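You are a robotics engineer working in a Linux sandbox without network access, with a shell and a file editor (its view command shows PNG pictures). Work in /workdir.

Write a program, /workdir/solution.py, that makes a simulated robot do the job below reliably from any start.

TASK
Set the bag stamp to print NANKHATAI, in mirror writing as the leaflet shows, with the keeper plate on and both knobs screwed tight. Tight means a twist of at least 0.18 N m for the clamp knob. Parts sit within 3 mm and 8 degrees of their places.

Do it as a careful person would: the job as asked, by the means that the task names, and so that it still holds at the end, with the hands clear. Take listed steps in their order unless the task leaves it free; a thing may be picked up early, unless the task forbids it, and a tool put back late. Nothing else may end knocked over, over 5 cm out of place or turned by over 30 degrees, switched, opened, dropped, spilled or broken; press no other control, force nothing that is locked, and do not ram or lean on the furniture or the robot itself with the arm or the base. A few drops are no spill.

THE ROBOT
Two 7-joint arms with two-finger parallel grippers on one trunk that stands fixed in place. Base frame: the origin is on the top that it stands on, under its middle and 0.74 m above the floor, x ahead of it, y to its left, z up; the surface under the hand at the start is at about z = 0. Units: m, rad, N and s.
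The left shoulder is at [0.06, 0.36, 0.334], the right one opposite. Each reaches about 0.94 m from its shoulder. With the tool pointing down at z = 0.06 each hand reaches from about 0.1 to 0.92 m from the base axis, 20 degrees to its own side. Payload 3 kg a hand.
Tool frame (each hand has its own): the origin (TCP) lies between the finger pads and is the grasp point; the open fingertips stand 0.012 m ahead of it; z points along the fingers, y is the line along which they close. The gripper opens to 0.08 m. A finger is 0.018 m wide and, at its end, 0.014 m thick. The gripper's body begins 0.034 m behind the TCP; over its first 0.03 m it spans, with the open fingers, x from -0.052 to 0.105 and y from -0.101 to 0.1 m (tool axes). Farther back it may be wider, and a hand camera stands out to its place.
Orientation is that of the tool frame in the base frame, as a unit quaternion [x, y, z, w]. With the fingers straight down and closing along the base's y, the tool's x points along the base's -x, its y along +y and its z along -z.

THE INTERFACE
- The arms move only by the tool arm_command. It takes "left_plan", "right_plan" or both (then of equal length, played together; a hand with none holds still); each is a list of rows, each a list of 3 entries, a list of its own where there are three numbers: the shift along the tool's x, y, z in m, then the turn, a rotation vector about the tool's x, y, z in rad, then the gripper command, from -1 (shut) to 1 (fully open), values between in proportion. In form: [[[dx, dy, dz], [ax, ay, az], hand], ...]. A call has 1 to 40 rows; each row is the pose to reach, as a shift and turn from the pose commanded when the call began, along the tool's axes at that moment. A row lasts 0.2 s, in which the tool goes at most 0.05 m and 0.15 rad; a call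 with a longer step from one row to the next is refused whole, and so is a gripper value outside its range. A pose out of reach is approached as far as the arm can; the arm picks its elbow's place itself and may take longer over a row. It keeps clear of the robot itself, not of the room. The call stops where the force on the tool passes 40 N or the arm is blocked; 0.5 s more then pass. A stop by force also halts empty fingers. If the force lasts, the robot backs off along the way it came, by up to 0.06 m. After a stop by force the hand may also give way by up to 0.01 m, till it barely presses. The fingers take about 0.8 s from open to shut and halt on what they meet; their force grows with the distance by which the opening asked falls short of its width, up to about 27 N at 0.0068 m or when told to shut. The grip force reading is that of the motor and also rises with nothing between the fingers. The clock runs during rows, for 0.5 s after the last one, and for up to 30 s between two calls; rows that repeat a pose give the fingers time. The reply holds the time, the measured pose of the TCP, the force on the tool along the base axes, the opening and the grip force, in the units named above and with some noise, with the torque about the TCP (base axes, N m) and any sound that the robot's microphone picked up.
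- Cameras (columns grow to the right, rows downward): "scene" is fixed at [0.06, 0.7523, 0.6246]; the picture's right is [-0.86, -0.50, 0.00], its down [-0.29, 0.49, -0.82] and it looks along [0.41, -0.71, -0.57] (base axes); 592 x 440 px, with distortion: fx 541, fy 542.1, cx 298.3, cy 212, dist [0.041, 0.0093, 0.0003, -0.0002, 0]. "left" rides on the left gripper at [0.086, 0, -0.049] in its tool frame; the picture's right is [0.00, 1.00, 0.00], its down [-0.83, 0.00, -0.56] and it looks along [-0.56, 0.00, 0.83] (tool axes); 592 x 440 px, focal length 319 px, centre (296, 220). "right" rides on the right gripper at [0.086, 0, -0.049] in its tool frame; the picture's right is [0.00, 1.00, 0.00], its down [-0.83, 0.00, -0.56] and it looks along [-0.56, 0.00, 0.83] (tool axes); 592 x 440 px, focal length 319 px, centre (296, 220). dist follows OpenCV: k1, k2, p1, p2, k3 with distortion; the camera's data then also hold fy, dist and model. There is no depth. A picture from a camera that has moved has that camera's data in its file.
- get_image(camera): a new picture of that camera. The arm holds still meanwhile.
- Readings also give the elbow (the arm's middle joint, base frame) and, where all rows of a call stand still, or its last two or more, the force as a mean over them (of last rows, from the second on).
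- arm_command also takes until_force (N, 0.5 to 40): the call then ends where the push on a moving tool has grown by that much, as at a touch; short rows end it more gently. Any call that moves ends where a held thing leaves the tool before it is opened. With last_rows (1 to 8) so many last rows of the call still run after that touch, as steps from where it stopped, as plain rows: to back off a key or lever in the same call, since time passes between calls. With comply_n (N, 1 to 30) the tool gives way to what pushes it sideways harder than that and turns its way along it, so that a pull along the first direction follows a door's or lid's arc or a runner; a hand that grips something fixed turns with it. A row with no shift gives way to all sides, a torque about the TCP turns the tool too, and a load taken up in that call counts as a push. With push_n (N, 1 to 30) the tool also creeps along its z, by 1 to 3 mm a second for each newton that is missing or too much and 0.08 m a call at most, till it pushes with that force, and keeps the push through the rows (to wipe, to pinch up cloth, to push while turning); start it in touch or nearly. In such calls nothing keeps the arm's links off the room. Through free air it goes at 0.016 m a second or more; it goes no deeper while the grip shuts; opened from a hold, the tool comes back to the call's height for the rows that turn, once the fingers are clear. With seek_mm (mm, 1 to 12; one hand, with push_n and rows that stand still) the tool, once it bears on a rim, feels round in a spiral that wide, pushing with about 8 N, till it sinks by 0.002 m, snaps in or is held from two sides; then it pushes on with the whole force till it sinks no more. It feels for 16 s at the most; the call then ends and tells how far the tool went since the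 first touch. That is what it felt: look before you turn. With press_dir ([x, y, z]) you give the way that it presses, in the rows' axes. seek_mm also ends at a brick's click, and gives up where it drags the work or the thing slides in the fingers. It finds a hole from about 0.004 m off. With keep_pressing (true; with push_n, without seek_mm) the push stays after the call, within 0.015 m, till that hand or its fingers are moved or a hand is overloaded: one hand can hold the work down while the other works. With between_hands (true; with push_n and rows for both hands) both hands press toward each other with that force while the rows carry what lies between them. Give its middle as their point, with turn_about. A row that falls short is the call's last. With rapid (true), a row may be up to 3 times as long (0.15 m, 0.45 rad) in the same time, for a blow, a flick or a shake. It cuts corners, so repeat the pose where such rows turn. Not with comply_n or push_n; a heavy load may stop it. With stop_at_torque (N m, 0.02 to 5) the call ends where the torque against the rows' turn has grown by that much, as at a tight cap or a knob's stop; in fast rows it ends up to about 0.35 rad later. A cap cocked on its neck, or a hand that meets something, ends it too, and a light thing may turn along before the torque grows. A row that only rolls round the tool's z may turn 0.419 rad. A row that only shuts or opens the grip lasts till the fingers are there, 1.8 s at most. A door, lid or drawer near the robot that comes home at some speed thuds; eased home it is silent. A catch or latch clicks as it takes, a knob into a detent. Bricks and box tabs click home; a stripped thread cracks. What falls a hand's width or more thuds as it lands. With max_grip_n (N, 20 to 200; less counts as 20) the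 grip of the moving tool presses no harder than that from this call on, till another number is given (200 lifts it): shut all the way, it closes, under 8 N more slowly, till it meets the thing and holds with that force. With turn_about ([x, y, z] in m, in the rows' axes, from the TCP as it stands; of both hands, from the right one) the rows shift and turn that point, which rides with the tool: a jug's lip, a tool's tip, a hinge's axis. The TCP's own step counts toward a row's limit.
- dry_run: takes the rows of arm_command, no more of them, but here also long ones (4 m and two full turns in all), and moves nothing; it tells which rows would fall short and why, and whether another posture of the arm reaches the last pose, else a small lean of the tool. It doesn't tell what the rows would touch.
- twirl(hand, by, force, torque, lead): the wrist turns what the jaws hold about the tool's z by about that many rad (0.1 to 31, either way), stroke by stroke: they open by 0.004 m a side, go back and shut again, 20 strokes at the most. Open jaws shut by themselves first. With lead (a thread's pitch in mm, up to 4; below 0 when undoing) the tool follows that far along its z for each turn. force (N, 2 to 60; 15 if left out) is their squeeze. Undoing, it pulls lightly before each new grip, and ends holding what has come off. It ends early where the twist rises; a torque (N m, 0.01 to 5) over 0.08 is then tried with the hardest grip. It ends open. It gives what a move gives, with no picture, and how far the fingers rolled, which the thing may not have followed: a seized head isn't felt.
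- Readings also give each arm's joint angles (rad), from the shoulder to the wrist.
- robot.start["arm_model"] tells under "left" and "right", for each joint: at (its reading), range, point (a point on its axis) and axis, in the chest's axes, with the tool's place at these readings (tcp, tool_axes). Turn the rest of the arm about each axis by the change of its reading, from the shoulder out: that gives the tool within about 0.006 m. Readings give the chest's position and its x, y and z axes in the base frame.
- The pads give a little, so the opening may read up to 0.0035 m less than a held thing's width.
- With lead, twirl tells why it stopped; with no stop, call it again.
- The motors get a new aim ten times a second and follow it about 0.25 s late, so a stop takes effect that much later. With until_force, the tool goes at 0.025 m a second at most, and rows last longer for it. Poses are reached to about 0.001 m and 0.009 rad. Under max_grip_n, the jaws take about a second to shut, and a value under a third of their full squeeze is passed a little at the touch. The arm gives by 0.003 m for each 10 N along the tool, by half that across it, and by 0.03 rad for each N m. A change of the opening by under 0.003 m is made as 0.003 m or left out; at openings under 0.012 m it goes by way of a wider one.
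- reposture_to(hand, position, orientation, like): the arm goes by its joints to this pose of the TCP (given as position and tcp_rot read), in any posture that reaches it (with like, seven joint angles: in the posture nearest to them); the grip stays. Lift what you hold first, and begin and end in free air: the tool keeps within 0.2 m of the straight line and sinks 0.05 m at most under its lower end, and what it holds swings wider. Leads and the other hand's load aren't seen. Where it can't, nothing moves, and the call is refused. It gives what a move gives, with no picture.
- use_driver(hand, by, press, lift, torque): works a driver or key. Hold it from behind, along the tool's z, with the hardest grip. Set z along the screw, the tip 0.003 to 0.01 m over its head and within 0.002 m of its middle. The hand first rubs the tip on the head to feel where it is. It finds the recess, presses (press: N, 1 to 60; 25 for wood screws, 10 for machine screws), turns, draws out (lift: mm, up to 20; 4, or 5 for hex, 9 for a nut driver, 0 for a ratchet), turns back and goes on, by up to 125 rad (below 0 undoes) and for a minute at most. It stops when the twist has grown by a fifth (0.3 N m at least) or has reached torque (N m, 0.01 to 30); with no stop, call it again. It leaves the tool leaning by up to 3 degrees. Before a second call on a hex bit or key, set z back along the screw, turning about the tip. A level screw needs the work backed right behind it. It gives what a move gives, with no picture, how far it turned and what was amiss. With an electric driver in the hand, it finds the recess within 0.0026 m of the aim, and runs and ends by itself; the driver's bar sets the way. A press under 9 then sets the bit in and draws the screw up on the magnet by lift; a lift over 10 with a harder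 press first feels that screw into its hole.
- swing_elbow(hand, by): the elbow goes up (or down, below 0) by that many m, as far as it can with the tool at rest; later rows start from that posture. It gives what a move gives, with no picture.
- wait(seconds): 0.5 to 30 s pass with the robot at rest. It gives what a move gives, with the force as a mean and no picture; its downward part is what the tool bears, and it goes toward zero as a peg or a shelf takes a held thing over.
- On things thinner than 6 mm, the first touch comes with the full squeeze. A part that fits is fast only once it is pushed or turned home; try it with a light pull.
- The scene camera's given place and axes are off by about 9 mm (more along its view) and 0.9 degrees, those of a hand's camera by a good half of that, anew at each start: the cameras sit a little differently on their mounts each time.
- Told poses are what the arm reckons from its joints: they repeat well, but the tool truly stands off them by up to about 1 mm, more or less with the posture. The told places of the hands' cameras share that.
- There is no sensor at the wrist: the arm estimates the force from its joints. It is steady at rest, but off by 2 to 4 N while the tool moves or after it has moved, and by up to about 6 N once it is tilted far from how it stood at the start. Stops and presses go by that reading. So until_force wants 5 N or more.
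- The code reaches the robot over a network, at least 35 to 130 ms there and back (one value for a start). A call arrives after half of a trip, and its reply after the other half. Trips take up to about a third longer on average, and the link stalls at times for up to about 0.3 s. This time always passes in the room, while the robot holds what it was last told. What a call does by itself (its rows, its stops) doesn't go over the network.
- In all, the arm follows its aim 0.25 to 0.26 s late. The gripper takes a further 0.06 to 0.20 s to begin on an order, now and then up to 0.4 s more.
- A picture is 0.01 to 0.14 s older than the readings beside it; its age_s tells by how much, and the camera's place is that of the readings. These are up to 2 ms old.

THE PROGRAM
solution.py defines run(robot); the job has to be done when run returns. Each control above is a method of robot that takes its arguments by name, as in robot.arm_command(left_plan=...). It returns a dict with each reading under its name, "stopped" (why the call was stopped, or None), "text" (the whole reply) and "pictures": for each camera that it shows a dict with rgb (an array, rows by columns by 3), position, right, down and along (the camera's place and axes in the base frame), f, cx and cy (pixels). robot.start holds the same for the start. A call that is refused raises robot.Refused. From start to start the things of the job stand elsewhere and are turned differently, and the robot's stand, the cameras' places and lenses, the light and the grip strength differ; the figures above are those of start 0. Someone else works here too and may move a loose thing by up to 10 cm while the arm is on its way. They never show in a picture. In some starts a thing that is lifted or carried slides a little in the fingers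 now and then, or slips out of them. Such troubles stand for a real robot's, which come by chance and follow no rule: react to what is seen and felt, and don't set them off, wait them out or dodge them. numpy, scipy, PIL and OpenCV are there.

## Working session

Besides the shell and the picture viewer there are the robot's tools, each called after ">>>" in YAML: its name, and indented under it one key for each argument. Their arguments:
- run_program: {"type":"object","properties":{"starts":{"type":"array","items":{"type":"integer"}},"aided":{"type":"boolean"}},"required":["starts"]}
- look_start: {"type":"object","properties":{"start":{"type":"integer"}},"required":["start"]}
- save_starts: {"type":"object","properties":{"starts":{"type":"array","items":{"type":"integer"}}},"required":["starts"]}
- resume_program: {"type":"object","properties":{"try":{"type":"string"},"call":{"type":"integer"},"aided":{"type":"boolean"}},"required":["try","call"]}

Start 0 reads:
time: 0.0
left_position: [0.5939, 0.3067, 0.3484]
left_tcp_rot: [0.0, 1.0, 0.0, 0.0]
left_wrist_force: [0.0, 0.0, 0.0]
left_ft_torque: [0.0, 0.0, 0.0]
left_grip_width: 0.0799
left_gripper_force: 0.0
left_joint angles: [0.084, -0.045, 0.016, 2.079, 0.002, 1.107, 0.099]
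left_elbow: [0.128, 0.3529, 0.6532]
right_position: [0.5886, -0.1471, 0.3126]
right_tcp_rot: [0.0, 1.0, 0.0, 0.0]
right_wrist_force: [0.0, 0.0, 0.0]
right_ft_torque: [0.0, 0.0, 0.0]
right_grip_width: 0.0799
right_gripper_force: 0.0
right_joint angles: [0.297, 0.084, 0.089, 2.016, -0.009, 1.042, 0.389]
right_elbow: [0.1611, -0.3211, 0.6421]
chest position: [0.0001, 0.0, 0.3339]
chest axes: [[1.0, 0.0, 0.0], [0.0, 1.0, 0.0], [0.0, 0.0, 1.0]]
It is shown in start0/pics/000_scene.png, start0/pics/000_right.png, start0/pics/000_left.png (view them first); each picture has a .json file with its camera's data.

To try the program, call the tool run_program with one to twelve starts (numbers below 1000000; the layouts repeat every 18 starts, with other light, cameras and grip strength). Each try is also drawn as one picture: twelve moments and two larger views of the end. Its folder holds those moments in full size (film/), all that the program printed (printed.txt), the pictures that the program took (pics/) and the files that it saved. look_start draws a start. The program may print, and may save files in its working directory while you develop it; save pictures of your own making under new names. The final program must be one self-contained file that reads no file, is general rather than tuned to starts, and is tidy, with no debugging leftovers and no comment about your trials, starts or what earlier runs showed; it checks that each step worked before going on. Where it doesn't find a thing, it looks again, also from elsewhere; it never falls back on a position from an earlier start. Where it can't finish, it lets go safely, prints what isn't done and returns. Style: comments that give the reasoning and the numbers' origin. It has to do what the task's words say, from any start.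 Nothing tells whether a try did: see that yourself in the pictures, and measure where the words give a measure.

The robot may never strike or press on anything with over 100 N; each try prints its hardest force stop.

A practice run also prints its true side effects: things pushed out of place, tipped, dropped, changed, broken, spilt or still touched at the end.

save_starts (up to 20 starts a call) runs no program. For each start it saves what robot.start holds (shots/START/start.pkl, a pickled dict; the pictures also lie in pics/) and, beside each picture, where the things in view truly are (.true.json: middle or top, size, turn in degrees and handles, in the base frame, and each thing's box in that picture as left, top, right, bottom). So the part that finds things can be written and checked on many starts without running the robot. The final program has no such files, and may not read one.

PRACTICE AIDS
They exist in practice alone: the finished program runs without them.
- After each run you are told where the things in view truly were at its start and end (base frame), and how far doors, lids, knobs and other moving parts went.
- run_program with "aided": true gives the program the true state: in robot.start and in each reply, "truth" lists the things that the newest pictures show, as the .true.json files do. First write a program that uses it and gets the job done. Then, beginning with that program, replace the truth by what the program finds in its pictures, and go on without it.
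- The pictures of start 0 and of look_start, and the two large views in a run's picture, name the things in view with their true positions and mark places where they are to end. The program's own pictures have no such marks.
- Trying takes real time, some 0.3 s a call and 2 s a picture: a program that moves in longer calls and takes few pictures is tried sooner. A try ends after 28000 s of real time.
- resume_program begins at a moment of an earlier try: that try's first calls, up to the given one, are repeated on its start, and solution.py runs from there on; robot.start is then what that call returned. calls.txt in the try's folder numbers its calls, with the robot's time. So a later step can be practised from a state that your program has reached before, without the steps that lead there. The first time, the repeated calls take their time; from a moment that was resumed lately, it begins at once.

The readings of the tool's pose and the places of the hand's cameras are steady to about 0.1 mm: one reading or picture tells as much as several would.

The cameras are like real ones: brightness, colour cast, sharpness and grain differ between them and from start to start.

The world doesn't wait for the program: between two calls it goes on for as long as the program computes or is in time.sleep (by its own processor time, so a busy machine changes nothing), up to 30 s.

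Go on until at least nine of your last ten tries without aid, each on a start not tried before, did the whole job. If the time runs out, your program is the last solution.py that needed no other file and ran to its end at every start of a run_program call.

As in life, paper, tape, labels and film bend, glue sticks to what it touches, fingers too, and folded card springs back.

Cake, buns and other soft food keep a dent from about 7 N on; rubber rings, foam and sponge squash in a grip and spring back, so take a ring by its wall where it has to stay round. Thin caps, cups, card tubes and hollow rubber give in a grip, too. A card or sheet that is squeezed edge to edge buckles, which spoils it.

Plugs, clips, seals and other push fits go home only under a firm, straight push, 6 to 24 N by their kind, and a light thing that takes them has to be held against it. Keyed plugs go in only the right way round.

```bash
cd /workdir; ls -laR . | head -50; cat start0/pics/*.json; nproc; free -g; python3 -V
```

```text
.:
total 16
drwxr-xr-x  4 agent agent 4096 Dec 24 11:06 .
drwxr-xr-x 22 root  root  4096 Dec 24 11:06 ..
drwxr-xr-x  2 agent agent 4096 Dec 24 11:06 pics
drwxr-xr-x  3 agent agent 4096 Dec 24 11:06 start0

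./pics:
total 8
drwxr-xr-x 2 agent agent 4096 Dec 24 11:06 .
drwxr-xr-x 4 agent agent 4096 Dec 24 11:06 ..

./start0:
total 12
drwxr-xr-x 3 agent agent 4096 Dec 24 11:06 .
drwxr-xr-x 4 agent agent 4096 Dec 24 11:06 ..
drwxr-xr-x 2 agent agent 4096 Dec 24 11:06 pics

./start0/pics:
total 908
drwxr-xr-x 2 agent agent   4096 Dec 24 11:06 .
drwxr-xr-x 3 agent agent   4096 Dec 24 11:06 ..
-rw-r--r-- 1 agent agent    195 Jan  1  1970 000_left.json
-rw-r--r-- 1 agent agent 247018 Jan  1  1970 000_left.png
-rw-r--r-- 1 agent agent    196 Jan  1  1970 000_right.json
-rw-r--r-- 1 agent agent 312372 Jan  1  1970 000_right.png
-rw-r--r-- 1 agent agent    272 Jan  1  1970 000_scene.json
-rw-r--r-- 1 agent agent 344045 Jan  1  1970 000_scene.png
{"position": [0.5078, 0.3066, 0.3968], "right": [-0.0015, 1.0, 0.0001], "down": [0.8272, 0.0013, 0.5619], "along": [0.5619, 0.0009, -0.8272], "f": 319.2, "cx": 296.0, "cy": 220.0, "age_s": 0.103}{"position": [0.5021, -0.1472, 0.3616], "right": [-0.0008, 1.0, 0.0004], "down": [0.8272, 0.0005, 0.5619], "along": [0.5619, 0.0008, -0.8272], "f": 319.2, "cx": 296.0, "cy": 220.0, "age_s": 0.108}{"position": [0.06, 0.7523, 0.6246], "right": [-0.8636, -0.5041, 0.0], "down": [-0.2873, 0.4922, -0.8217], "along": [0.4142, -0.7096, -0.5699], "f": 541.0, "cx": 298.3, "cy": 212.0, "fy": 542.1, "dist": [0.041, 0.0093, 0.0003, -0.0002, 0], "model": "radial", "age_s": 0.1}2
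               total        used        free      shared  buff/cache   available
Mem:               3           0           3           0           0           3
Swap:              0           0           0
Python 3.13.15
```

View /workdir/start0/pics/000_scene.png

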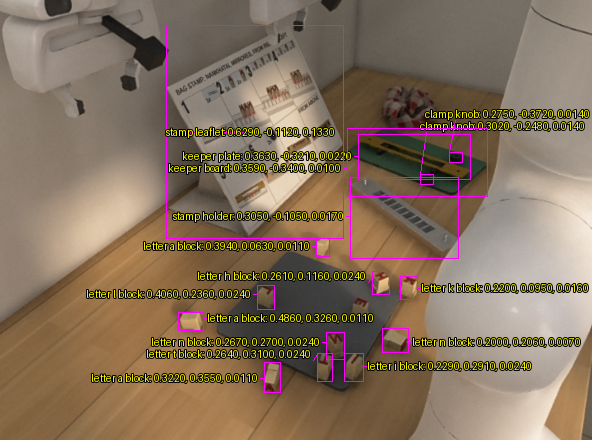

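View /workdir/start0/pics/000_right.png

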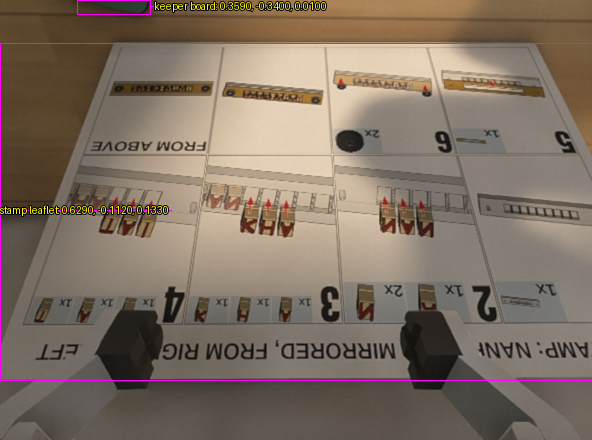

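View /workdir/start0/pics/000_left.png

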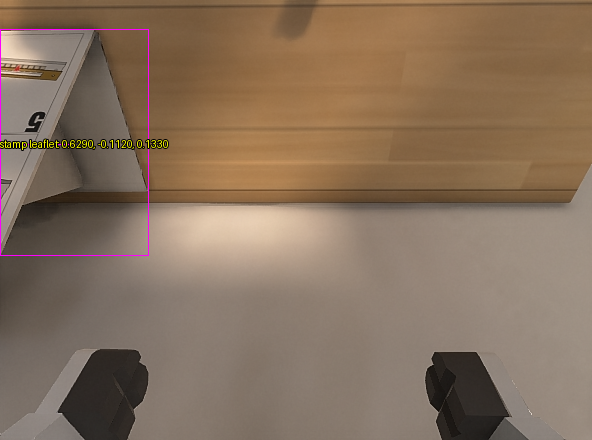

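>>> save_starts:
  starts: [0,1,2,3,4,5,6,7,8,9,10,11,12,13,14,15,16,17]

```text
shots/0: start.pkl, pics/000_scene.true.json, pics/000_right.true.json, pics/000_left.true.json
shots/1: start.pkl, pics/000_scene.true.json, pics/000_right.true.json, pics/000_left.true.json
shots/2: start.pkl, pics/000_scene.true.json, pics/000_right.true.json, pics/000_left.true.json
shots/3: start.pkl, pics/000_scene.true.json, pics/000_right.true.json, pics/000_left.true.json
shots/4: start.pkl, pics/000_scene.true.json, pics/000_right.true.json, pics/000_left.true.json
shots/5: start.pkl, pics/000_scene.true.json, pics/000_right.true.json, pics/000_left.true.json
shots/6: start.pkl, pics/000_scene.true.json, pics/000_right.true.json, pics/000_left.true.json
shots/7: start.pkl, pics/000_scene.true.json, pics/000_right.true.json, pics/000_left.true.json
shots/8: start.pkl, pics/000_scene.true.json, pics/000_right.true.json, pics/000_left.true.json
shots/9: start.pkl, pics/000_scene.true.json, pics/000_right.true.json, pics/000_left.true.json
shots/10: start.pkl, pics/000_scene.true.json, pics/000_right.true.json, pics/000_left.true.json
shots/11: start.pkl, pics/000_scene.true.json, pics/000_right.true.json, pics/000_left.true.json
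shots/12: start.pkl, pics/000_scene.true.json, pics/000_right.true.json, pics/000_left.true.json
shots/13: start.pkl, pics/000_scene.true.json, pics/000_right.true.json, pics/000_left.true.json
shots/14: start.pkl, pics/000_scene.true.json, pics/000_right.true.json, pics/000_left.true.json
shots/15: start.pkl, pics/000_scene.true.json, pics/000_right.true.json, pics/000_left.true.json
shots/16: start.pkl, pics/000_scene.true.json, pics/000_right.true.json, pics/000_left.true.json
shots/17: start.pkl, pics/000_scene.true.json, pics/000_right.true.json, pics/000_left.true.json
```

```bash
cd /workdir; ls -R shots/0; cat shots/0/pics/000_scene.true.json; echo; python3 -c "
import pickle
d=pickle.load(open('shots/0/start.pkl','rb'))
for k,v in d.items():
    if k=='pictures':
        for c,p in v.items(): print(c,{kk:(vv if kk!='rgb' else vv.shape) for kk,vv in p.items()})
    else: print(k,':',v)
"; pip list 2>/dev/null
```

```text
shots/0:
pics
start.pkl

shots/0/pics:
000_left.json
000_left.png
000_left.true.json
000_right.json
000_right.png
000_right.true.json
000_scene.json
000_scene.png
000_scene.true.json
{"time_s": 0.0, "things": [{"name": "stamp holder", "centre": [0.305, -0.105, 0.017], "size": [0.266, 0.052, 0.033], "yaw": 152.0, "tilt": 0, "foot_top_z": [0.0, 0.033], "box": [350, 177, 458, 258]}, {"name": "letter n block", "centre": [0.2, 0.206, 0.007], "size": [0.014, 0.024, 0.031], "yaw": 52.0, "tilt": 90, "foot_top_z": [0.0, 0.014], "box": [382, 328, 408, 352]}, {"name": "letter a block", "centre": [0.486, 0.326, 0.011], "size": [0.014, 0.024, 0.031], "yaw": -71.0, "tilt": 98, "foot_top_z": [-0.003, 0.025], "box": [178, 312, 203, 330]}, {"name": "letter n block", "centre": [0.267, 0.27, 0.024], "size": [0.014, 0.024, 0.031], "yaw": -124.0, "tilt": 0, "foot_top_z":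 [0.008, 0.039], "box": [326, 332, 344, 359]}, {"name": "letter k block", "centre": [0.22, 0.095, 0.016], "size": [0.014, 0.024, 0.031], "yaw": -93.0, "tilt": 0, "foot_top_z": [0.0, 0.031], "box": [400, 276, 417, 299]}, {"name": "letter h block", "centre": [0.261, 0.116, 0.024], "size": [0.014, 0.024, 0.031], "yaw": -32.0, "tilt": 0, "foot_top_z": [0.008, 0.039], "box": [372, 271, 389, 294]}, {"name": "letter a block", "centre": [0.322, 0.355, 0.011], "size": [0.014, 0.024, 0.031], "yaw": -164.0, "tilt": 98, "foot_top_z": [-0.003, 0.025], "box": [264, 362, 280, 392]}, {"name": "letter t block", "centre": [0.264, 0.31, 0.024], "size": [0.014, 0.024, 0.031], "yaw": 10.0, "tilt": 0, "foot_top_z": [0.008, 0.039], "box": [317, 353, 332, 381]}, {"name": "letter a block", "centre": [0.394, 0.063, 0.011], "size": [0.014, 0.024, 0.031], "yaw": -174.0, "tilt": 98, "foot_top_z": [-0.003, 0.025], "box": [316, 238, 329, 256]}, {"name": "letter i block", "centre": [0.229, 0.291, 0.024], "size": [0.014, 0.024, 0.031], "yaw": 174.0, "tilt": 0, "foot_top_z": [0.008, 0.039], "box": [344, 353, 363, 381]}, {"name": "keeper plate", "centre": [0.363, -0.321, 0.022], "size": [0.266, 0.042, 0.004], "yaw": -11.0, "tilt": 0, "foot_top_z": [0.02, 0.024], "box": [358, 134, 470, 179]}, {"name": "clamp knob", "centre": [0.302, -0.248, 0.014], "size": [0.026, 0.026, 0.012], "yaw": -153.0, "tilt": 0, "foot_top_z": [0.008, 0.02], "box": [420, 174, 433, 184]}, {"name": "clamp knob", "centre": [0.275, -0.372, 0.014], "size": [0.026, 0.026, 0.012], "yaw": -4.0, "tilt": 0, "foot_top_z": [0.008, 0.02], "box": [449, 152, 462, 162]}, {"name": "stamp leaflet", "centre": [0.629, -0.112, 0.133], "size": [0.42, 0.193, 0.265], "yaw": -89.0, "tilt": 0, "foot_top_z": [0.0, 0.265], "box": [166, 25, 343, 238]}, {"name":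 "letter l block", "centre": [0.406, 0.236, 0.024], "size": [0.014, 0.024, 0.031], "yaw": -91.0, "tilt": 0, "foot_top_z": [0.008, 0.039], "box": [257, 285, 274, 309]}, {"name": "keeper board", "centre": [0.359, -0.34, 0.01], "size": [0.17, 0.28, 0.02], "yaw": -101.0, "tilt": 0, "foot_top_z": [0.0, 0.02], "box": [347, 128, 487, 196]}]}
stopped : None
text : time: 0.0
left_position: [0.5939, 0.3067, 0.3484]
left_tcp_rot: [0.0, 1.0, 0.0, 0.0]
left_wrist_force: [0.0, 0.0, 0.0]
left_ft_torque: [0.0, 0.0, 0.0]
left_grip_width: 0.0799
left_gripper_force: 0.0
left_joint angles: [0.084, -0.045, 0.016, 2.079, 0.002, 1.107, 0.099]
left_elbow: [0.128, 0.3529, 0.6532]
right_position: [0.5886, -0.1471, 0.3126]
right_tcp_rot: [0.0, 1.0, 0.0, 0.0]
right_wrist_force: [0.0, 0.0, 0.0]
right_ft_torque: [0.0, 0.0, 0.0]
right_grip_width: 0.0799
right_gripper_force: 0.0
right_joint angles: [0.297, 0.084, 0.089, 2.016, -0.009, 1.042, 0.389]
right_elbow: [0.1611, -0.3211, 0.6421]
chest position: [0.0001, 0.0, 0.3339]
chest axes: [[1.0, 0.0, 0.0], [0.0, 1.0, 0.0], [0.0, 0.0, 1.0]]
time : 0.0
left_position : [0.5939, 0.3067, 0.3484]
left_tcp_rot : [0.0, 1.0, 0.0, 0.0]
left_wrist_force : [0.0, 0.0, 0.0]
left_ft_torque : [0.0, 0.0, 0.0]
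left_grip_width : 0.0799
left_gripper_force : 0.0
left_joint angles : [0.084, -0.045, 0.016, 2.079, 0.002, 1.107, 0.099]
left_elbow : [0.128, 0.3529, 0.6532]
right_position : [0.5886, -0.1471, 0.3126]
right_tcp_rot : [0.0, 1.0, 0.0, 0.0]
right_wrist_force : [0.0, 0.0, 0.0]
right_ft_torque : [0.0, 0.0, 0.0]
right_grip_width : 0.0799
right_gripper_force : 0.0
right_joint angles : [0.297, 0.084, 0.089, 2.016, -0.009, 1.042, 0.389]
right_elbow : [0.1611, -0.3211, 0.6421]
chest position : [0.0001, 0.0, 0.3339]
chest axes : [[1.0, 0.0, 0.0], [0.0, 1.0, 0.0], [0.0, 0.0, 1.0]]
scene {'position': array([0.06  , 0.7523, 0.6246]), 'right': array([-0.8636, -0.5041,  0.    ]), 'down': array([-0.2873,  0.4922, -0.8217]), 'along': array([ 0.4142, -0.7096, -0.5699]), 'f': 541.0, 'cx': 298.3, 'cy': 212.0, 'fy': 542.1, 'dist': array([ 0.041 ,  0.0093,  0.0003, -0.0002,  0.    ]), 'model': 'radial', 'age_s': 0.1, 'rgb': (440, 592, 3)}
right {'position': array([ 0.5021, -0.1472,  0.3616]), 'right': array([-8.e-04,  1.e+00,  4.e-04]), 'down': array([8.272e-01, 5.000e-04, 5.619e-01]), 'along': array([ 5.619e-01,  8.000e-04, -8.272e-01]), 'f': 319.2, 'cx': 296.0, 'cy': 220.0, 'age_s': 0.108, 'rgb': (440, 592, 3)}
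left {'position': array([0.5078, 0.3066, 0.3968]), 'right': array([-1.5e-03,  1.0e+00,  1.0e-04]), 'down': array([0.8272, 0.0013, 0.5619]), 'along': array([ 0.5619,  0.0009, -0.8272]), 'f': 319.2, 'cx': 296.0, 'cy': 220.0, 'age_s': 0.103, 'rgb': (440, 592, 3)}
arm_model : {'left': {'at': [0.08343, -0.04468, 0.01571, 2.07904, 0.00105, 1.10706, 0.09948], 'range': [[-2.86234, 2.86234], [-1.72788, 1.72788], [-2.86234, 2.86234], [0.10472, 3.03687], [-2.86234, 2.86234], [-0.57596, 3.12414], [-3.64774, 2.07694]], 'point': [[0.06, 0.36, 0.0], [0.06, 0.36, 0.0], [0.0459, 0.3612, 0.3157], [0.128, 0.353, 0.3194], [0.5064, 0.3154, 0.2215], [0.5064, 0.3154, 0.2215], [0.594, 0.3067, 0.1145]], 'axis': [[0.0, 0.0, -1.0], [0.0833, 0.9965, 0.0], [0.0445, -0.0037, -0.999], [0.099, 0.9951, 0.0007], [-0.8901, 0.0883, 0.4472], [0.0986, 0.9951, -0.0002], [-0.0001, 0.0002, 1.0]], 'slides': [False, False, False, False, False, False, False], 'tcp': [0.594, 0.3067, 0.0145], 'tool_axes': [[-1.0, -0.0008, -0.0001], [-0.0008, 1.0, -0.0002], [0.0001, -0.0002, -1.0]]}, 'right': {'at': [0.29601, 0.08343, 0.08866, 2.01655, -0.00838, 1.04179, 0.38886], 'range': [[-2.86234, 2.86234], [-1.72788, 1.72788], [-2.86234, 2.86234], [0.10472, 3.03687], [-2.86234, 2.86234], [-0.57596, 3.12414], [-3.64774, 2.07694]], 'point': [[0.06, -0.36, 0.0], [0.06, -0.36, 0.0], [0.0852, -0.3523, 0.3149], [0.1614, -0.3214, 0.3081], [0.507, -0.1807, 0.1856], [0.507, -0.1807, 0.1856], [0.5884, -0.1473, 0.0786]], 'axis': [[0.0, 0.0, 1.0], [-0.2918, 0.9565, 0.0], [0.0797, 0.0243, 0.9965], [-0.375, 0.927, 0.0074], [0.799, 0.3272, -0.5045], [-0.3789, 0.9254, 0.0002], [0.0, 0.0002, -1.0]], 'slides': [False, False, False, False, False, False, False], 'tcp': [0.5884, -0.1473, -0.0214], 'tool_axes': [[-1.0, 0.0002, 0.0], [0.0002, 1.0, 0.0002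], [0.0, 0.0002, -1.0]]}}
```

```bash
cd /workdir; mkdir -p v; python3 -c "
import pickle,cv2,numpy as np
for g in range(3):
    ims=[]
    for s in range(6*g,6*g+6):
        d=pickle.load(open(f'shots/{s}/start.pkl','rb'))
        im=d['pictures']['scene']['rgb'][:,:,::-1].copy()
        cv2.putText(im,str(s),(5,25),0,0.8,(0,255,255),2)
        ims.append(im)
        print(s,d['left_position'],d['right_position'],d['pictures']['scene']['position'],d['pictures']['scene']['along'],d['pictures']['scene']['f'],d['pictures']['left']['f'],d['pictures']['right']['f'], d['chest position'])
    cv2.imwrite(f'v/scenes{g}.png',np.vstack([np.hstack(ims[:3]),np.hstack(ims[3:])]))
"
```

```text
0 [0.5939, 0.3067, 0.3484] [0.5886, -0.1471, 0.3126] [0.06   0.7523 0.6246] [ 0.4142 -0.7096 -0.5699] 541.0 319.2 319.2 [0.0001, 0.0, 0.3339]
1 [0.4309, 0.4816, 0.285] [0.4848, 0.0185, 0.2777] [0.0896 0.7555 0.7259] [ 0.2823 -0.6657 -0.6907] 554.6 319.2 319.2 [-0.0001, -0.0002, 0.3339]
2 [0.4594, 0.49, 0.3018] [0.5365, 0.0225, 0.2432] [0.0619 0.6778 0.8054] [ 0.3424 -0.4764 -0.8098] 503.8 319.2 319.2 [0.0001, -0.0001, 0.334]
3 [0.6155, 0.2684, 0.2917] [0.5398, -0.2123, 0.3102] [0.0372 0.7284 0.536 ] [ 0.4788 -0.7332 -0.4829] 558.8 319.2 319.2 [-0.0001, 0.0001, 0.3341]
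4 [0.4277, 0.4825, 0.351] [0.5561, 0.0641, 0.2806] [0.0106 0.8158 0.6402] [ 0.444  -0.6695 -0.5955] 571.5 319.2 319.2 [0.0, -0.0001, 0.3342]
5 [0.5524, 0.3805, 0.2426] [0.6097, -0.0047, 0.2867] [-0.0206 -0.0662  1.0196] [ 0.3684  0.1394 -0.9192] 525.0 319.2 319.2 [-0.0001, -0.0001, 0.3342]
6 [0.5536, 0.363, 0.2782] [0.5977, -0.0883, 0.3036] [ 0.0797 -0.0554  1.0138] [ 0.2374  0.1663 -0.9571] 516.2 319.2 319.2 [-0.0, 0.0001, 0.3339]
7 [0.5818, 0.373, 0.2715] [0.5543, -0.1352, 0.309] [-0.0772  0.0264  1.3688] [ 0.305  -0.0425 -0.9514] 599.2 319.2 319.2 [0.0001, 0.0001, 0.334]
8 [0.5752, 0.2253, 0.242] [0.473, -0.2917, 0.278] [ 0.0254 -0.7248  0.8215] [ 0.3145  0.5077 -0.8021] 531.9 319.2 319.2 [-0.0001, 0.0003, 0.334]
9 [0.4966, 0.4245, 0.3231] [0.6196, -0.035, 0.2486] [-0.0227  0.0801  0.9911] [ 0.2935 -0.0195 -0.9558] 595.7 319.2 319.2 [0.0001, 0.0, 0.3341]
10 [0.6191, 0.2623, 0.2775] [0.4958, -0.1953, 0.3325] [-0.0552 -0.1166  1.0027] [ 0.4047  0.207  -0.8907] 481.8 319.2 319.2 [-0.0001, -0.0001, 0.3339]
11 [0.4533, 0.5223, 0.3502] [0.5542, 0.0795, 0.3343] [-0.1027  0.9693  0.9976] [ 0.3937 -0.5786 -0.7143] 599.2 319.2 319.2 [-0.0001, -0.0, 0.3341]
12 [0.6053, 0.2664, 0.2695] [0.5204, -0.2172, 0.2557] [ 0.0165 -0.6981  0.7253] [ 0.3713  0.6049 -0.7044] 479.9 319.2 319.2 [0.0001, 0.0002, 0.334]
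13 [0.4891, 0.46, 0.2896] [0.5681, -0.037, 0.3081] [0.0316 0.8161 0.623 ] [ 0.4381 -0.7031 -0.5601] 566.0 319.2 319.2 [0.0001, 0.0, 0.3341]
14 [0.5598, 0.168, 0.3445] [0.5004, -0.2316, 0.2413] [0.0108 0.1102 1.0544] [ 0.2707 -0.1146 -0.9558] 599.2 319.2 319.2 [0.0002, -0.0002, 0.3343]
15 [0.5645, 0.3972, 0.2978] [0.5562, -0.0618, 0.3067] [0.034  0.1042 1.0284] [ 0.3175 -0.0388 -0.9475] 599.2 319.2 319.2 [0.0002, -0.0001, 0.3341]
16 [0.4857, 0.2785, 0.2742] [0.5956, -0.165, 0.3414] [0.0834 0.0921 1.0871] [ 0.202  -0.1194 -0.9721] 550.5 319.2 319.2 [-0.0001, -0.0, 0.3339]
17 [0.4935, 0.1636, 0.3485] [0.5405, -0.3193, 0.3044] [ 0.0808 -0.703   0.7854] [ 0.3252  0.5846 -0.7433] 505.2 319.2 319.2 [-0.0001, -0.0001, 0.3338]
```

View /workdir/v/scenes0.png

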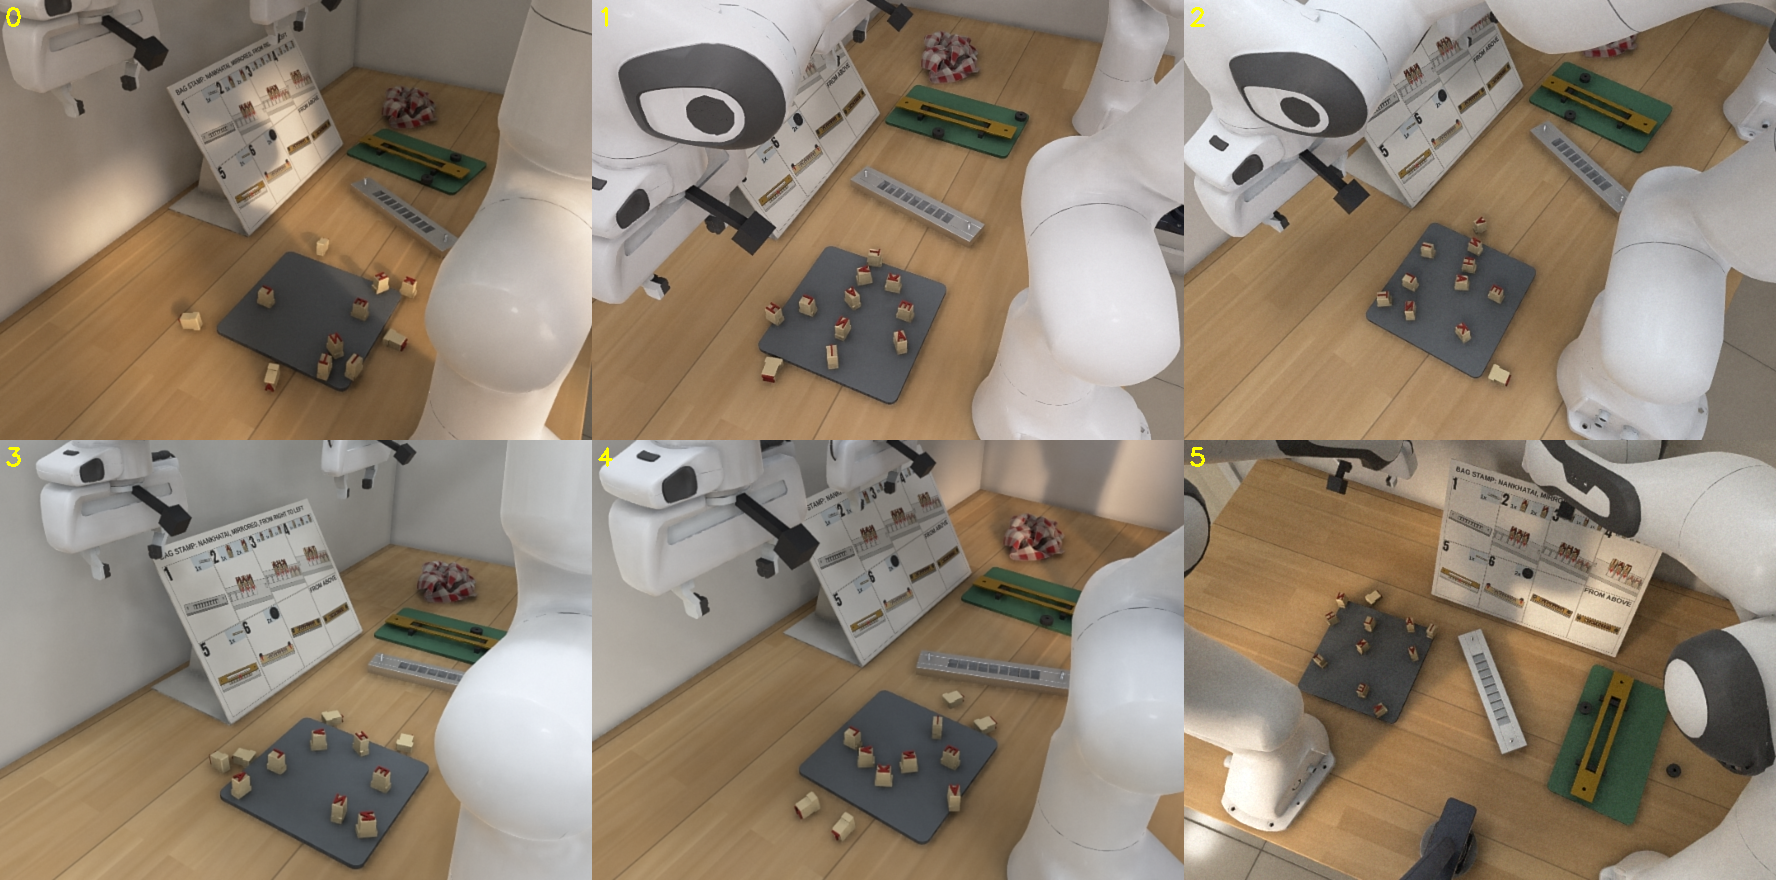

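View /workdir/v/scenes1.png

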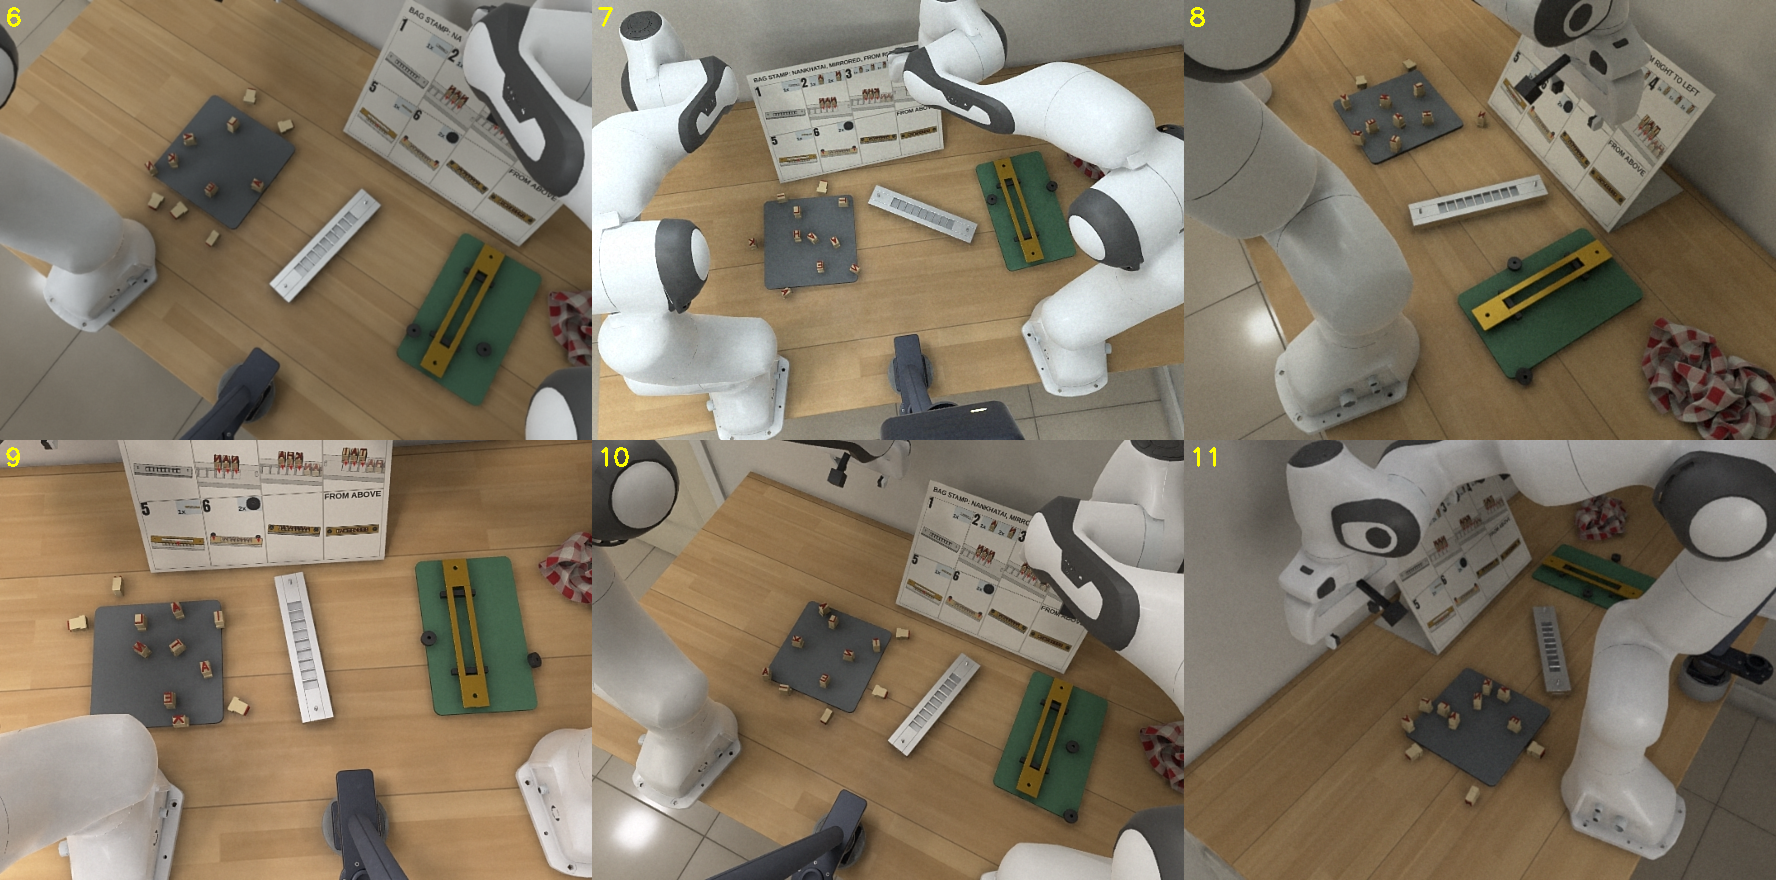

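View /workdir/v/scenes2.png

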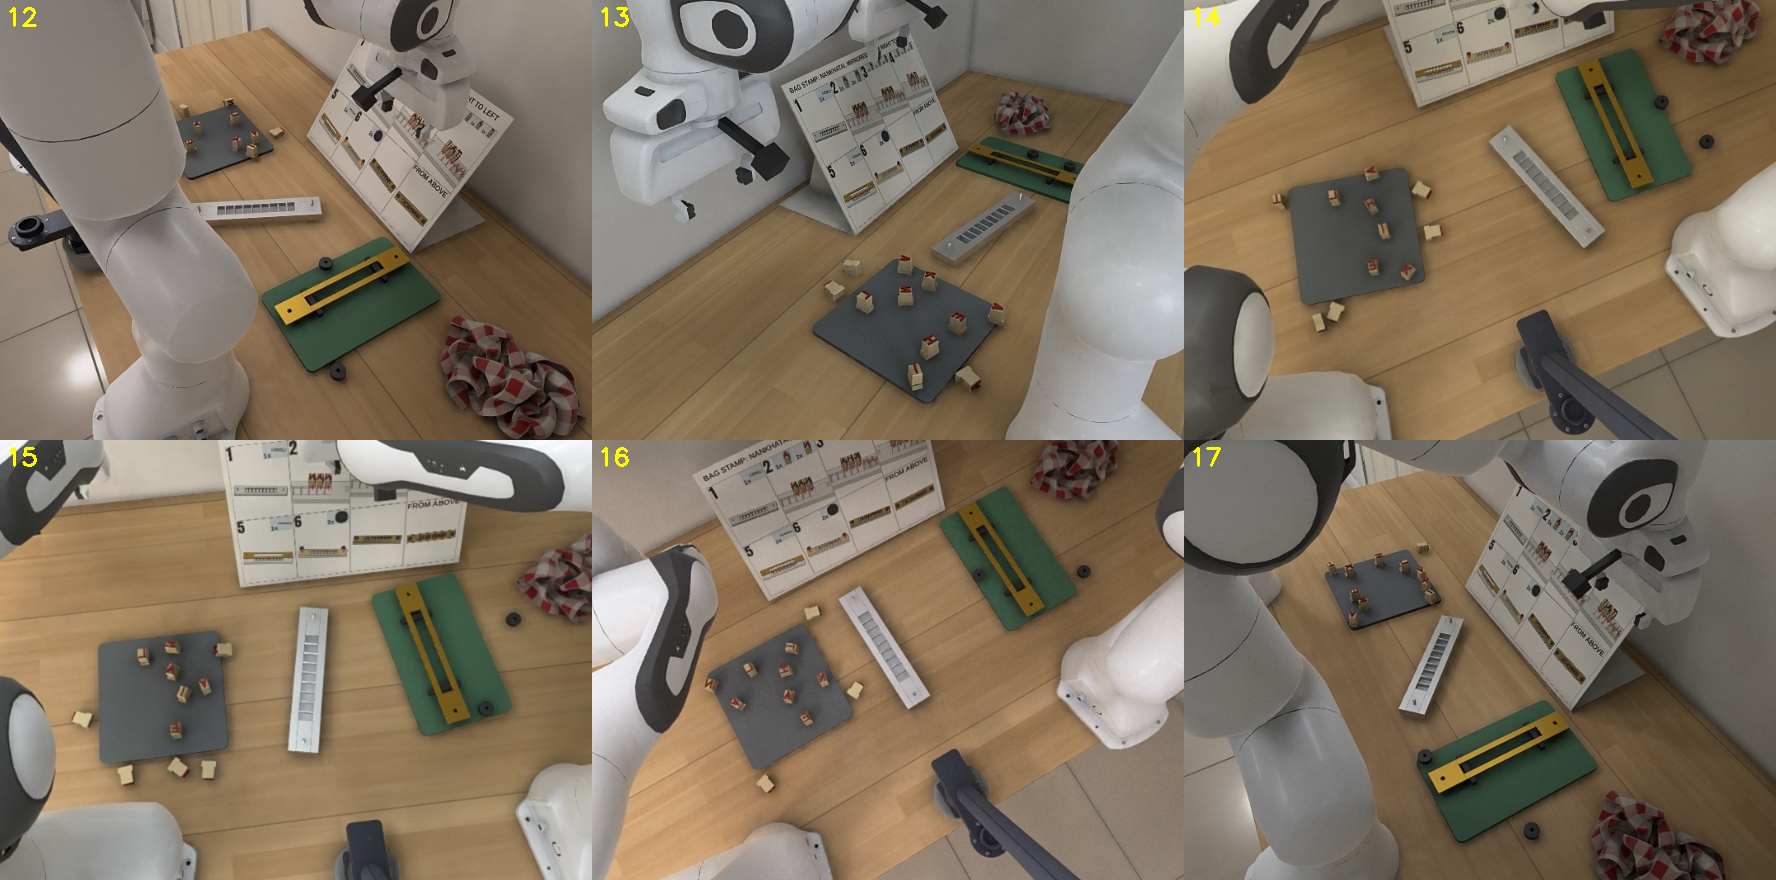

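```bash
mkdir -p /workdir/dev && cd /workdir && cat > dev/base.py <<'EOF'
import pickle, numpy as np, cv2
from scipy.spatial.transform import Rotation as Rot, Slerp

def Rz(a): return Rot.from_rotvec([0,0,a]).as_matrix()
def Ry(a): return Rot.from_rotvec([0,a,0]).as_matrix()
def Rx(a): return Rot.from_rotvec([a,0,0]).as_matrix()
DOWN=np.diag([-1.,1,-1])
CAM=np.array([0.086,0,-0.049])
def tool(yaw=0,pitch=0): return Rz(yaw)@DOWN@Ry(pitch)

class Arm:
    def __init__(s,robot,name):
        s.r=robot; s.n=name; s.g=1.0; s.read(robot.start); s.sync()
    def read(s,o):
        s.o=o; n=s.n
        s.mp=np.array(o[n+'_position'],float); s.mR=Rot.from_quat(o[n+'_tcp_rot']).as_matrix()
        s.q=np.array(o[n+'_joint angles']); s.w=o[n+'_grip_width']; s.f=np.array(o[n+'_wrist_force'])
    def sync(s): s.p=s.mp.copy(); s.R=s.mR.copy()
    def rows(s,pts,step=0.045,turn=0.14):
        out=[]; p,R=s.p,s.R
        for p1,R1 in pts:
            rv=Rot.from_matrix(R.T@R1).as_rotvec()
            n=max(1,int(np.ceil(max(np.linalg.norm(p1-p)/step,np.linalg.norm(rv)/turn))))
            for i in range(1,n+1):
                out.append((p+(p1-p)*i/n,R@Rot.from_rotvec(rv*i/n).as_matrix()))
            p,R=p1,R1
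        return out
    def play(s,poses,**kw):
        for i in range(0,len(poses),40):
            part=poses[i:i+40]
            plan=[[(s.R.T@(p-s.p)).tolist(),Rot.from_matrix(s.R.T@R).as_rotvec().tolist(),s.g] for p,R in part]
            o=s.r.arm_command(**{s.n+'_plan':plan},**kw)
            s.read(o)
            if o['stopped']:
                s.sync(); print('STOP',o['stopped']); return o
            s.p,s.R=part[-1]
        return o
    def go(s,p,R=None,step=0.045,turn=0.14,**kw):
        R=s.R if R is None else R
        o=s.play(s.rows([(np.array(p,float),R)],step,turn),**kw)
        print(s.n,'go',np.round(p,4),'err',np.round((s.mp-p)*1e3,2),np.round(Rot.from_matrix(s.mR@R.T).as_rotvec(),4),'q',s.q,'f',s.f,'t',o['time'])
        return o
    def grip(s,w,**kw):
        s.g=float(np.clip(w/0.04-1,-1,1))
        o=s.play([(s.p,s.R)],**kw)
        print(s.n,'grip',w,'->',s.w,o[s.n+'_gripper_force'],o['time'])
        return o
    def look(s,target,dist,yaw=0,pitch=0):
        R=tool(yaw,pitch)
        al=R@np.array([-0.5619,0,0.8272])
        p=np.array(target)-al*dist-R@CAM
        return s.go(p,R)
    def pic(s,name=None):
        o=s.r.get_image(camera=s.n)
        if name:
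            pickle.dump({k:v for k,v in o.items()},open(name+'.pkl','wb'))
        return o
def truth(o,name): return [t for t in o['truth'] if t['name']==name]
EOF
cat > dev/e1.py <<'EOF'
def run(robot):
    L=Arm(robot,'left'); R=Arm(robot,'right')
    st=robot.start
    print(type(st['truth']), str(st['truth'])[:600])
    print([m for m in dir(robot) if not m.startswith('_')])
    R.go([0.40,-0.112,0.33])
    lf=np.array([0.60,-0.112,0.133])
    # leaflet
    R.look(lf+[0,0,0.0],0.33,0,-0.4); o=R.pic('leaf'); print(o['text']); print(o.keys())
    for i,(y,z) in enumerate([(0.155,0.05),(0.05,0.05),(-0.05,0.05),(-0.155,0.05),(-0.155,-0.055),(-0.05,-0.055),(0.05,-0.055),(0.155,-0.055)]):
        R.look(lf+[z*0.5,y,z],0.155,0,-0.25); R.pic('leaf%d'%i)
    R.go([0.35,-0.112,0.25],tool())
    h=np.array([0.305,-0.105,0.02])
    R.look(h,0.25,0,0.597); R.pic('hold0')
    R.look(h,0.14,-0.49,0.3); R.pic('hold1')
    R.look(h,0.2,1.08,0.0); R.pic('hold2')
    R.look(h,0.14,1.08,0.3); R.pic('hold3')
    R.look(h,0.3,0,0.3)
    k=np.array([0.35,-0.32,0.02])
    R.look(k,0.25,0,0.597); R.pic('plate0')
    R.look(k,0.2,1.38,0.0); R.pic('plate1')
    R.look([0.302,-0.248,0.014],0.13,0,0.0); R.pic('knob0')
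    R.go([0.35,-0.3,0.25],tool())
    L.look([0.33,0.21,0.02],0.32,0,0.597); L.pic('let0')
    L.look([0.25,0.29,0.03],0.14,0,0.3); L.pic('let1')
    L.look([0.2,0.206,0.01],0.13,0,0.0); L.pic('let2')
    L.look([0.322,0.355,0.01],0.13,0,0.0); L.pic('let3')
    L.look([0.322,0.355,0.01],0.13,-1.2,0.0); L.pic('let4')
    L.look([0.24,0.1,0.03],0.13,-1.2,0.0); L.pic('let5')
EOF
cat dev/base.py dev/e1.py > solution.py
```

```text
(no output)
```

>>> run_program:
  starts: [0]
  aided: true

```text
start 0: the program ran to its end; ended at 49 s after 48 calls; force stops 0; side effects: none; picture: runs/002_start0/film.png
truly, at the start (base frame, m): stamp holder middle [0.305, -0.105, 0.017], turned 152.0 degrees; letter n block middle [0.2, 0.206, 0.007], turned 52.0 degrees; letter a block middle [0.486, 0.326, 0.011], turned -71.0 degrees; letter n block middle [0.267, 0.27, 0.024], turned -124.0 degrees; letter k block middle [0.22, 0.095, 0.016], turned -93.0 degrees; letter h block middle [0.261, 0.116, 0.024], turned -32.0 degrees; letter a block middle [0.322, 0.355, 0.011], turned -164.0 degrees; letter t block middle [0.264, 0.31, 0.024], turned 10.0 degrees; letter a block middle [0.394, 0.063, 0.011], turned -174.0 degrees; letter i block middle [0.229, 0.291, 0.024], turned 174.0 degrees; keeper plate middle [0.363, -0.321, 0.022], turned -11.0 degrees; clamp knob middle [0.302, -0.248, 0.014], turned -153.0 degrees; clamp knob middle [0.275, -0.372, 0.014], turned -4.0 degrees; stamp leaflet middle [0.629, -0.112, 0.133], turned -89.0 degrees; letter l block middle [0.406, 0.236, 0.024], turned -91.0 degrees; keeper board middle [0.359, -0.34, 0.01], turned -101.0 degrees
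truly, at the end (base frame, m): stamp holder middle [0.305, -0.105, 0.017], turned 152.0 degrees; letter n block middle [0.2, 0.206, 0.007], turned 52.0 degrees; letter a block middle [0.486, 0.326, 0.011], turned -71.0 degrees; letter n block middle [0.267, 0.27, 0.024], turned -124.0 degrees; letter k block middle [0.22, 0.095, 0.016], turned -93.0 degrees; letter h block middle [0.261, 0.116, 0.024], turned -32.0 degrees; letter a block middle [0.322, 0.355, 0.011], turned -164.0 degrees; letter t block middle [0.264, 0.31, 0.024], turned 10.0 degrees; letter a block middle [0.394, 0.063, 0.011], turned -174.0 degrees; letter i block middle [0.229, 0.291, 0.024], turned 174.0 degrees; keeper plate middle [0.363, -0.321, 0.022], turned -11.0 degrees; clamp knob middle [0.302, -0.248, 0.014], turned -153.0 degrees; letter e block middle [0.266, 0.187, 0.024], turned -91.0 degrees; letter board middle [0.336, 0.212, 0.004], turned -91.0 degrees; keeper board middle [0.359, -0.34, 0.01], turned -101.0 degrees; letter l block middle [0.406, 0.236, 0.024], turned -91.0 degrees
6 -0.006  0.   ] q [ 0.372 -0.419  0.346  2.714  0.192  0.827  0.562] f [-1.2  1.  -1.3] t 16.4
right go [ 0.3487 -0.105   0.1811] err [-0.56  0.2  -0.63] [0.0012 0.0041 0.0038] q [0.339 0.054 0.244 2.412 0.326 1.211 0.384] f [ 0.3 -0.9 -0.5] t 18.0
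right go [ 0.3286 -0.1176  0.0817] err [ 0.3   0.29 -0.16] [-0.0015  0.0046  0.0001] q [0.394 0.105 0.29  2.728 0.543 0.497 0.672] f [ 0.   1.2 -1. ] t 19.7
right go [ 0.2926 -0.1283  0.1364] err [-0.17 -0.03  0.16] [0.0017 0.001  0.005 ] q [ 0.525 -0.239  0.307  2.948  0.176  0.426 -0.422] f [-1.   1.3 -0.7] t 23.0
right go [ 0.3176 -0.0814  0.0817] err [-0.11 -0.19 -0.26] [-0.0009 -0.0032 -0.0001] q [ 0.45   0.188  0.372  2.585 -0.23   0.688 -0.051] f [-2.   1.1 -0.9] t 24.6
right go [ 0.285  -0.105   0.2347] err [-0.17 -0.7  -0.17] [-0.002  -0.0029  0.0003] q [ 0.405 -0.393  0.354  2.693  0.372  1.08   0.499] f [-0.9  1.5 -0.6] t 26.9
right go [ 0.3937 -0.32    0.1811] err [ 0.04 -0.7   0.17] [ 0.0013 -0.0041 -0.0025] q [ 0.08  -0.024  0.009  2.496  0.056  1.262  0.059] f [-0.1  1.2 -2.3] t 28.9
right go [ 0.345  -0.3459  0.1364] err [-0.2   0.3   0.36] [-0.0015 -0.0013 -0.0018] q [ 0.754 -0.52  -0.963  3.03  -0.826  0.59  -0.787] f [-1.   1.3 -0.7] t 32.2
right go [ 0.315  -0.248   0.0725] err [ 20.85 -67.8   44.16] [0.0021 0.0042 0.9586] q [ 0.984 -0.475 -1.134  3.028 -0.949  0.534 -0.183] f [-1.1  0.9  0.4] t 33.7
right go [ 0.35 -0.3   0.25] err [ 48.2 -17.4  44.3] [0.0042 0.0021 0.9604] q [ 0.969 -0.86  -0.801  2.714 -0.623  1.189 -0.319] f [-0.2 -0.2 -2.2] t 35.5
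left go [0.3737 0.21   0.2511] err [-0.38 -0.2  -0.03] [ 0.     -0.0003  0.    ] q [ 0.206 -0.145  0.134  2.426  0.206  1.435  0.244] f [ 2.1 -2.1  0.4] t 37.5
left go [0.2767 0.29   0.0917] err [ 0.35  0.2  -0.26] [-0.004  -0.0009  0.0006] q [-0.888 -0.932  1.545  2.957  1.216  1.197 -0.567] f [ 2.6 -1.2  0. ] t 41.4
left go [0.213  0.206  0.0685] err [42.25 53.7  15.06] [0.004  0.1983 0.    ] q [-0.613 -1.269  1.649  3.03   1.517  1.435 -0.475] f [ 2.5 -0.2 -0.6] t 42.8
left go [0.335  0.355  0.0685] err [-58.75 -68.9   10.46] [ 0.      0.2003 -0.002 ] q [-0.801 -1.21   1.665  2.991  1.485  1.363 -0.607] f [2.1 0.2 1. ] t 43.7
left go [0.3267 0.3429 0.0685] err [-58.99 -68.53  12.26] [0.0002 0.1988 0.0006] q [-0.728 -1.161  1.642  3.009  1.471  1.323 -1.745] f [ 3.6 -0.7  0.5] t 46.2
left go [0.2447 0.0879 0.0885] err [-52.89 -69.23  28.36] [0.0029 0.1995 0.0039] q [-0.314 -0.998  1.588  2.66   1.342  1.257 -0.969] f [ 1.4 -0.8  0.3] t 48.6
```

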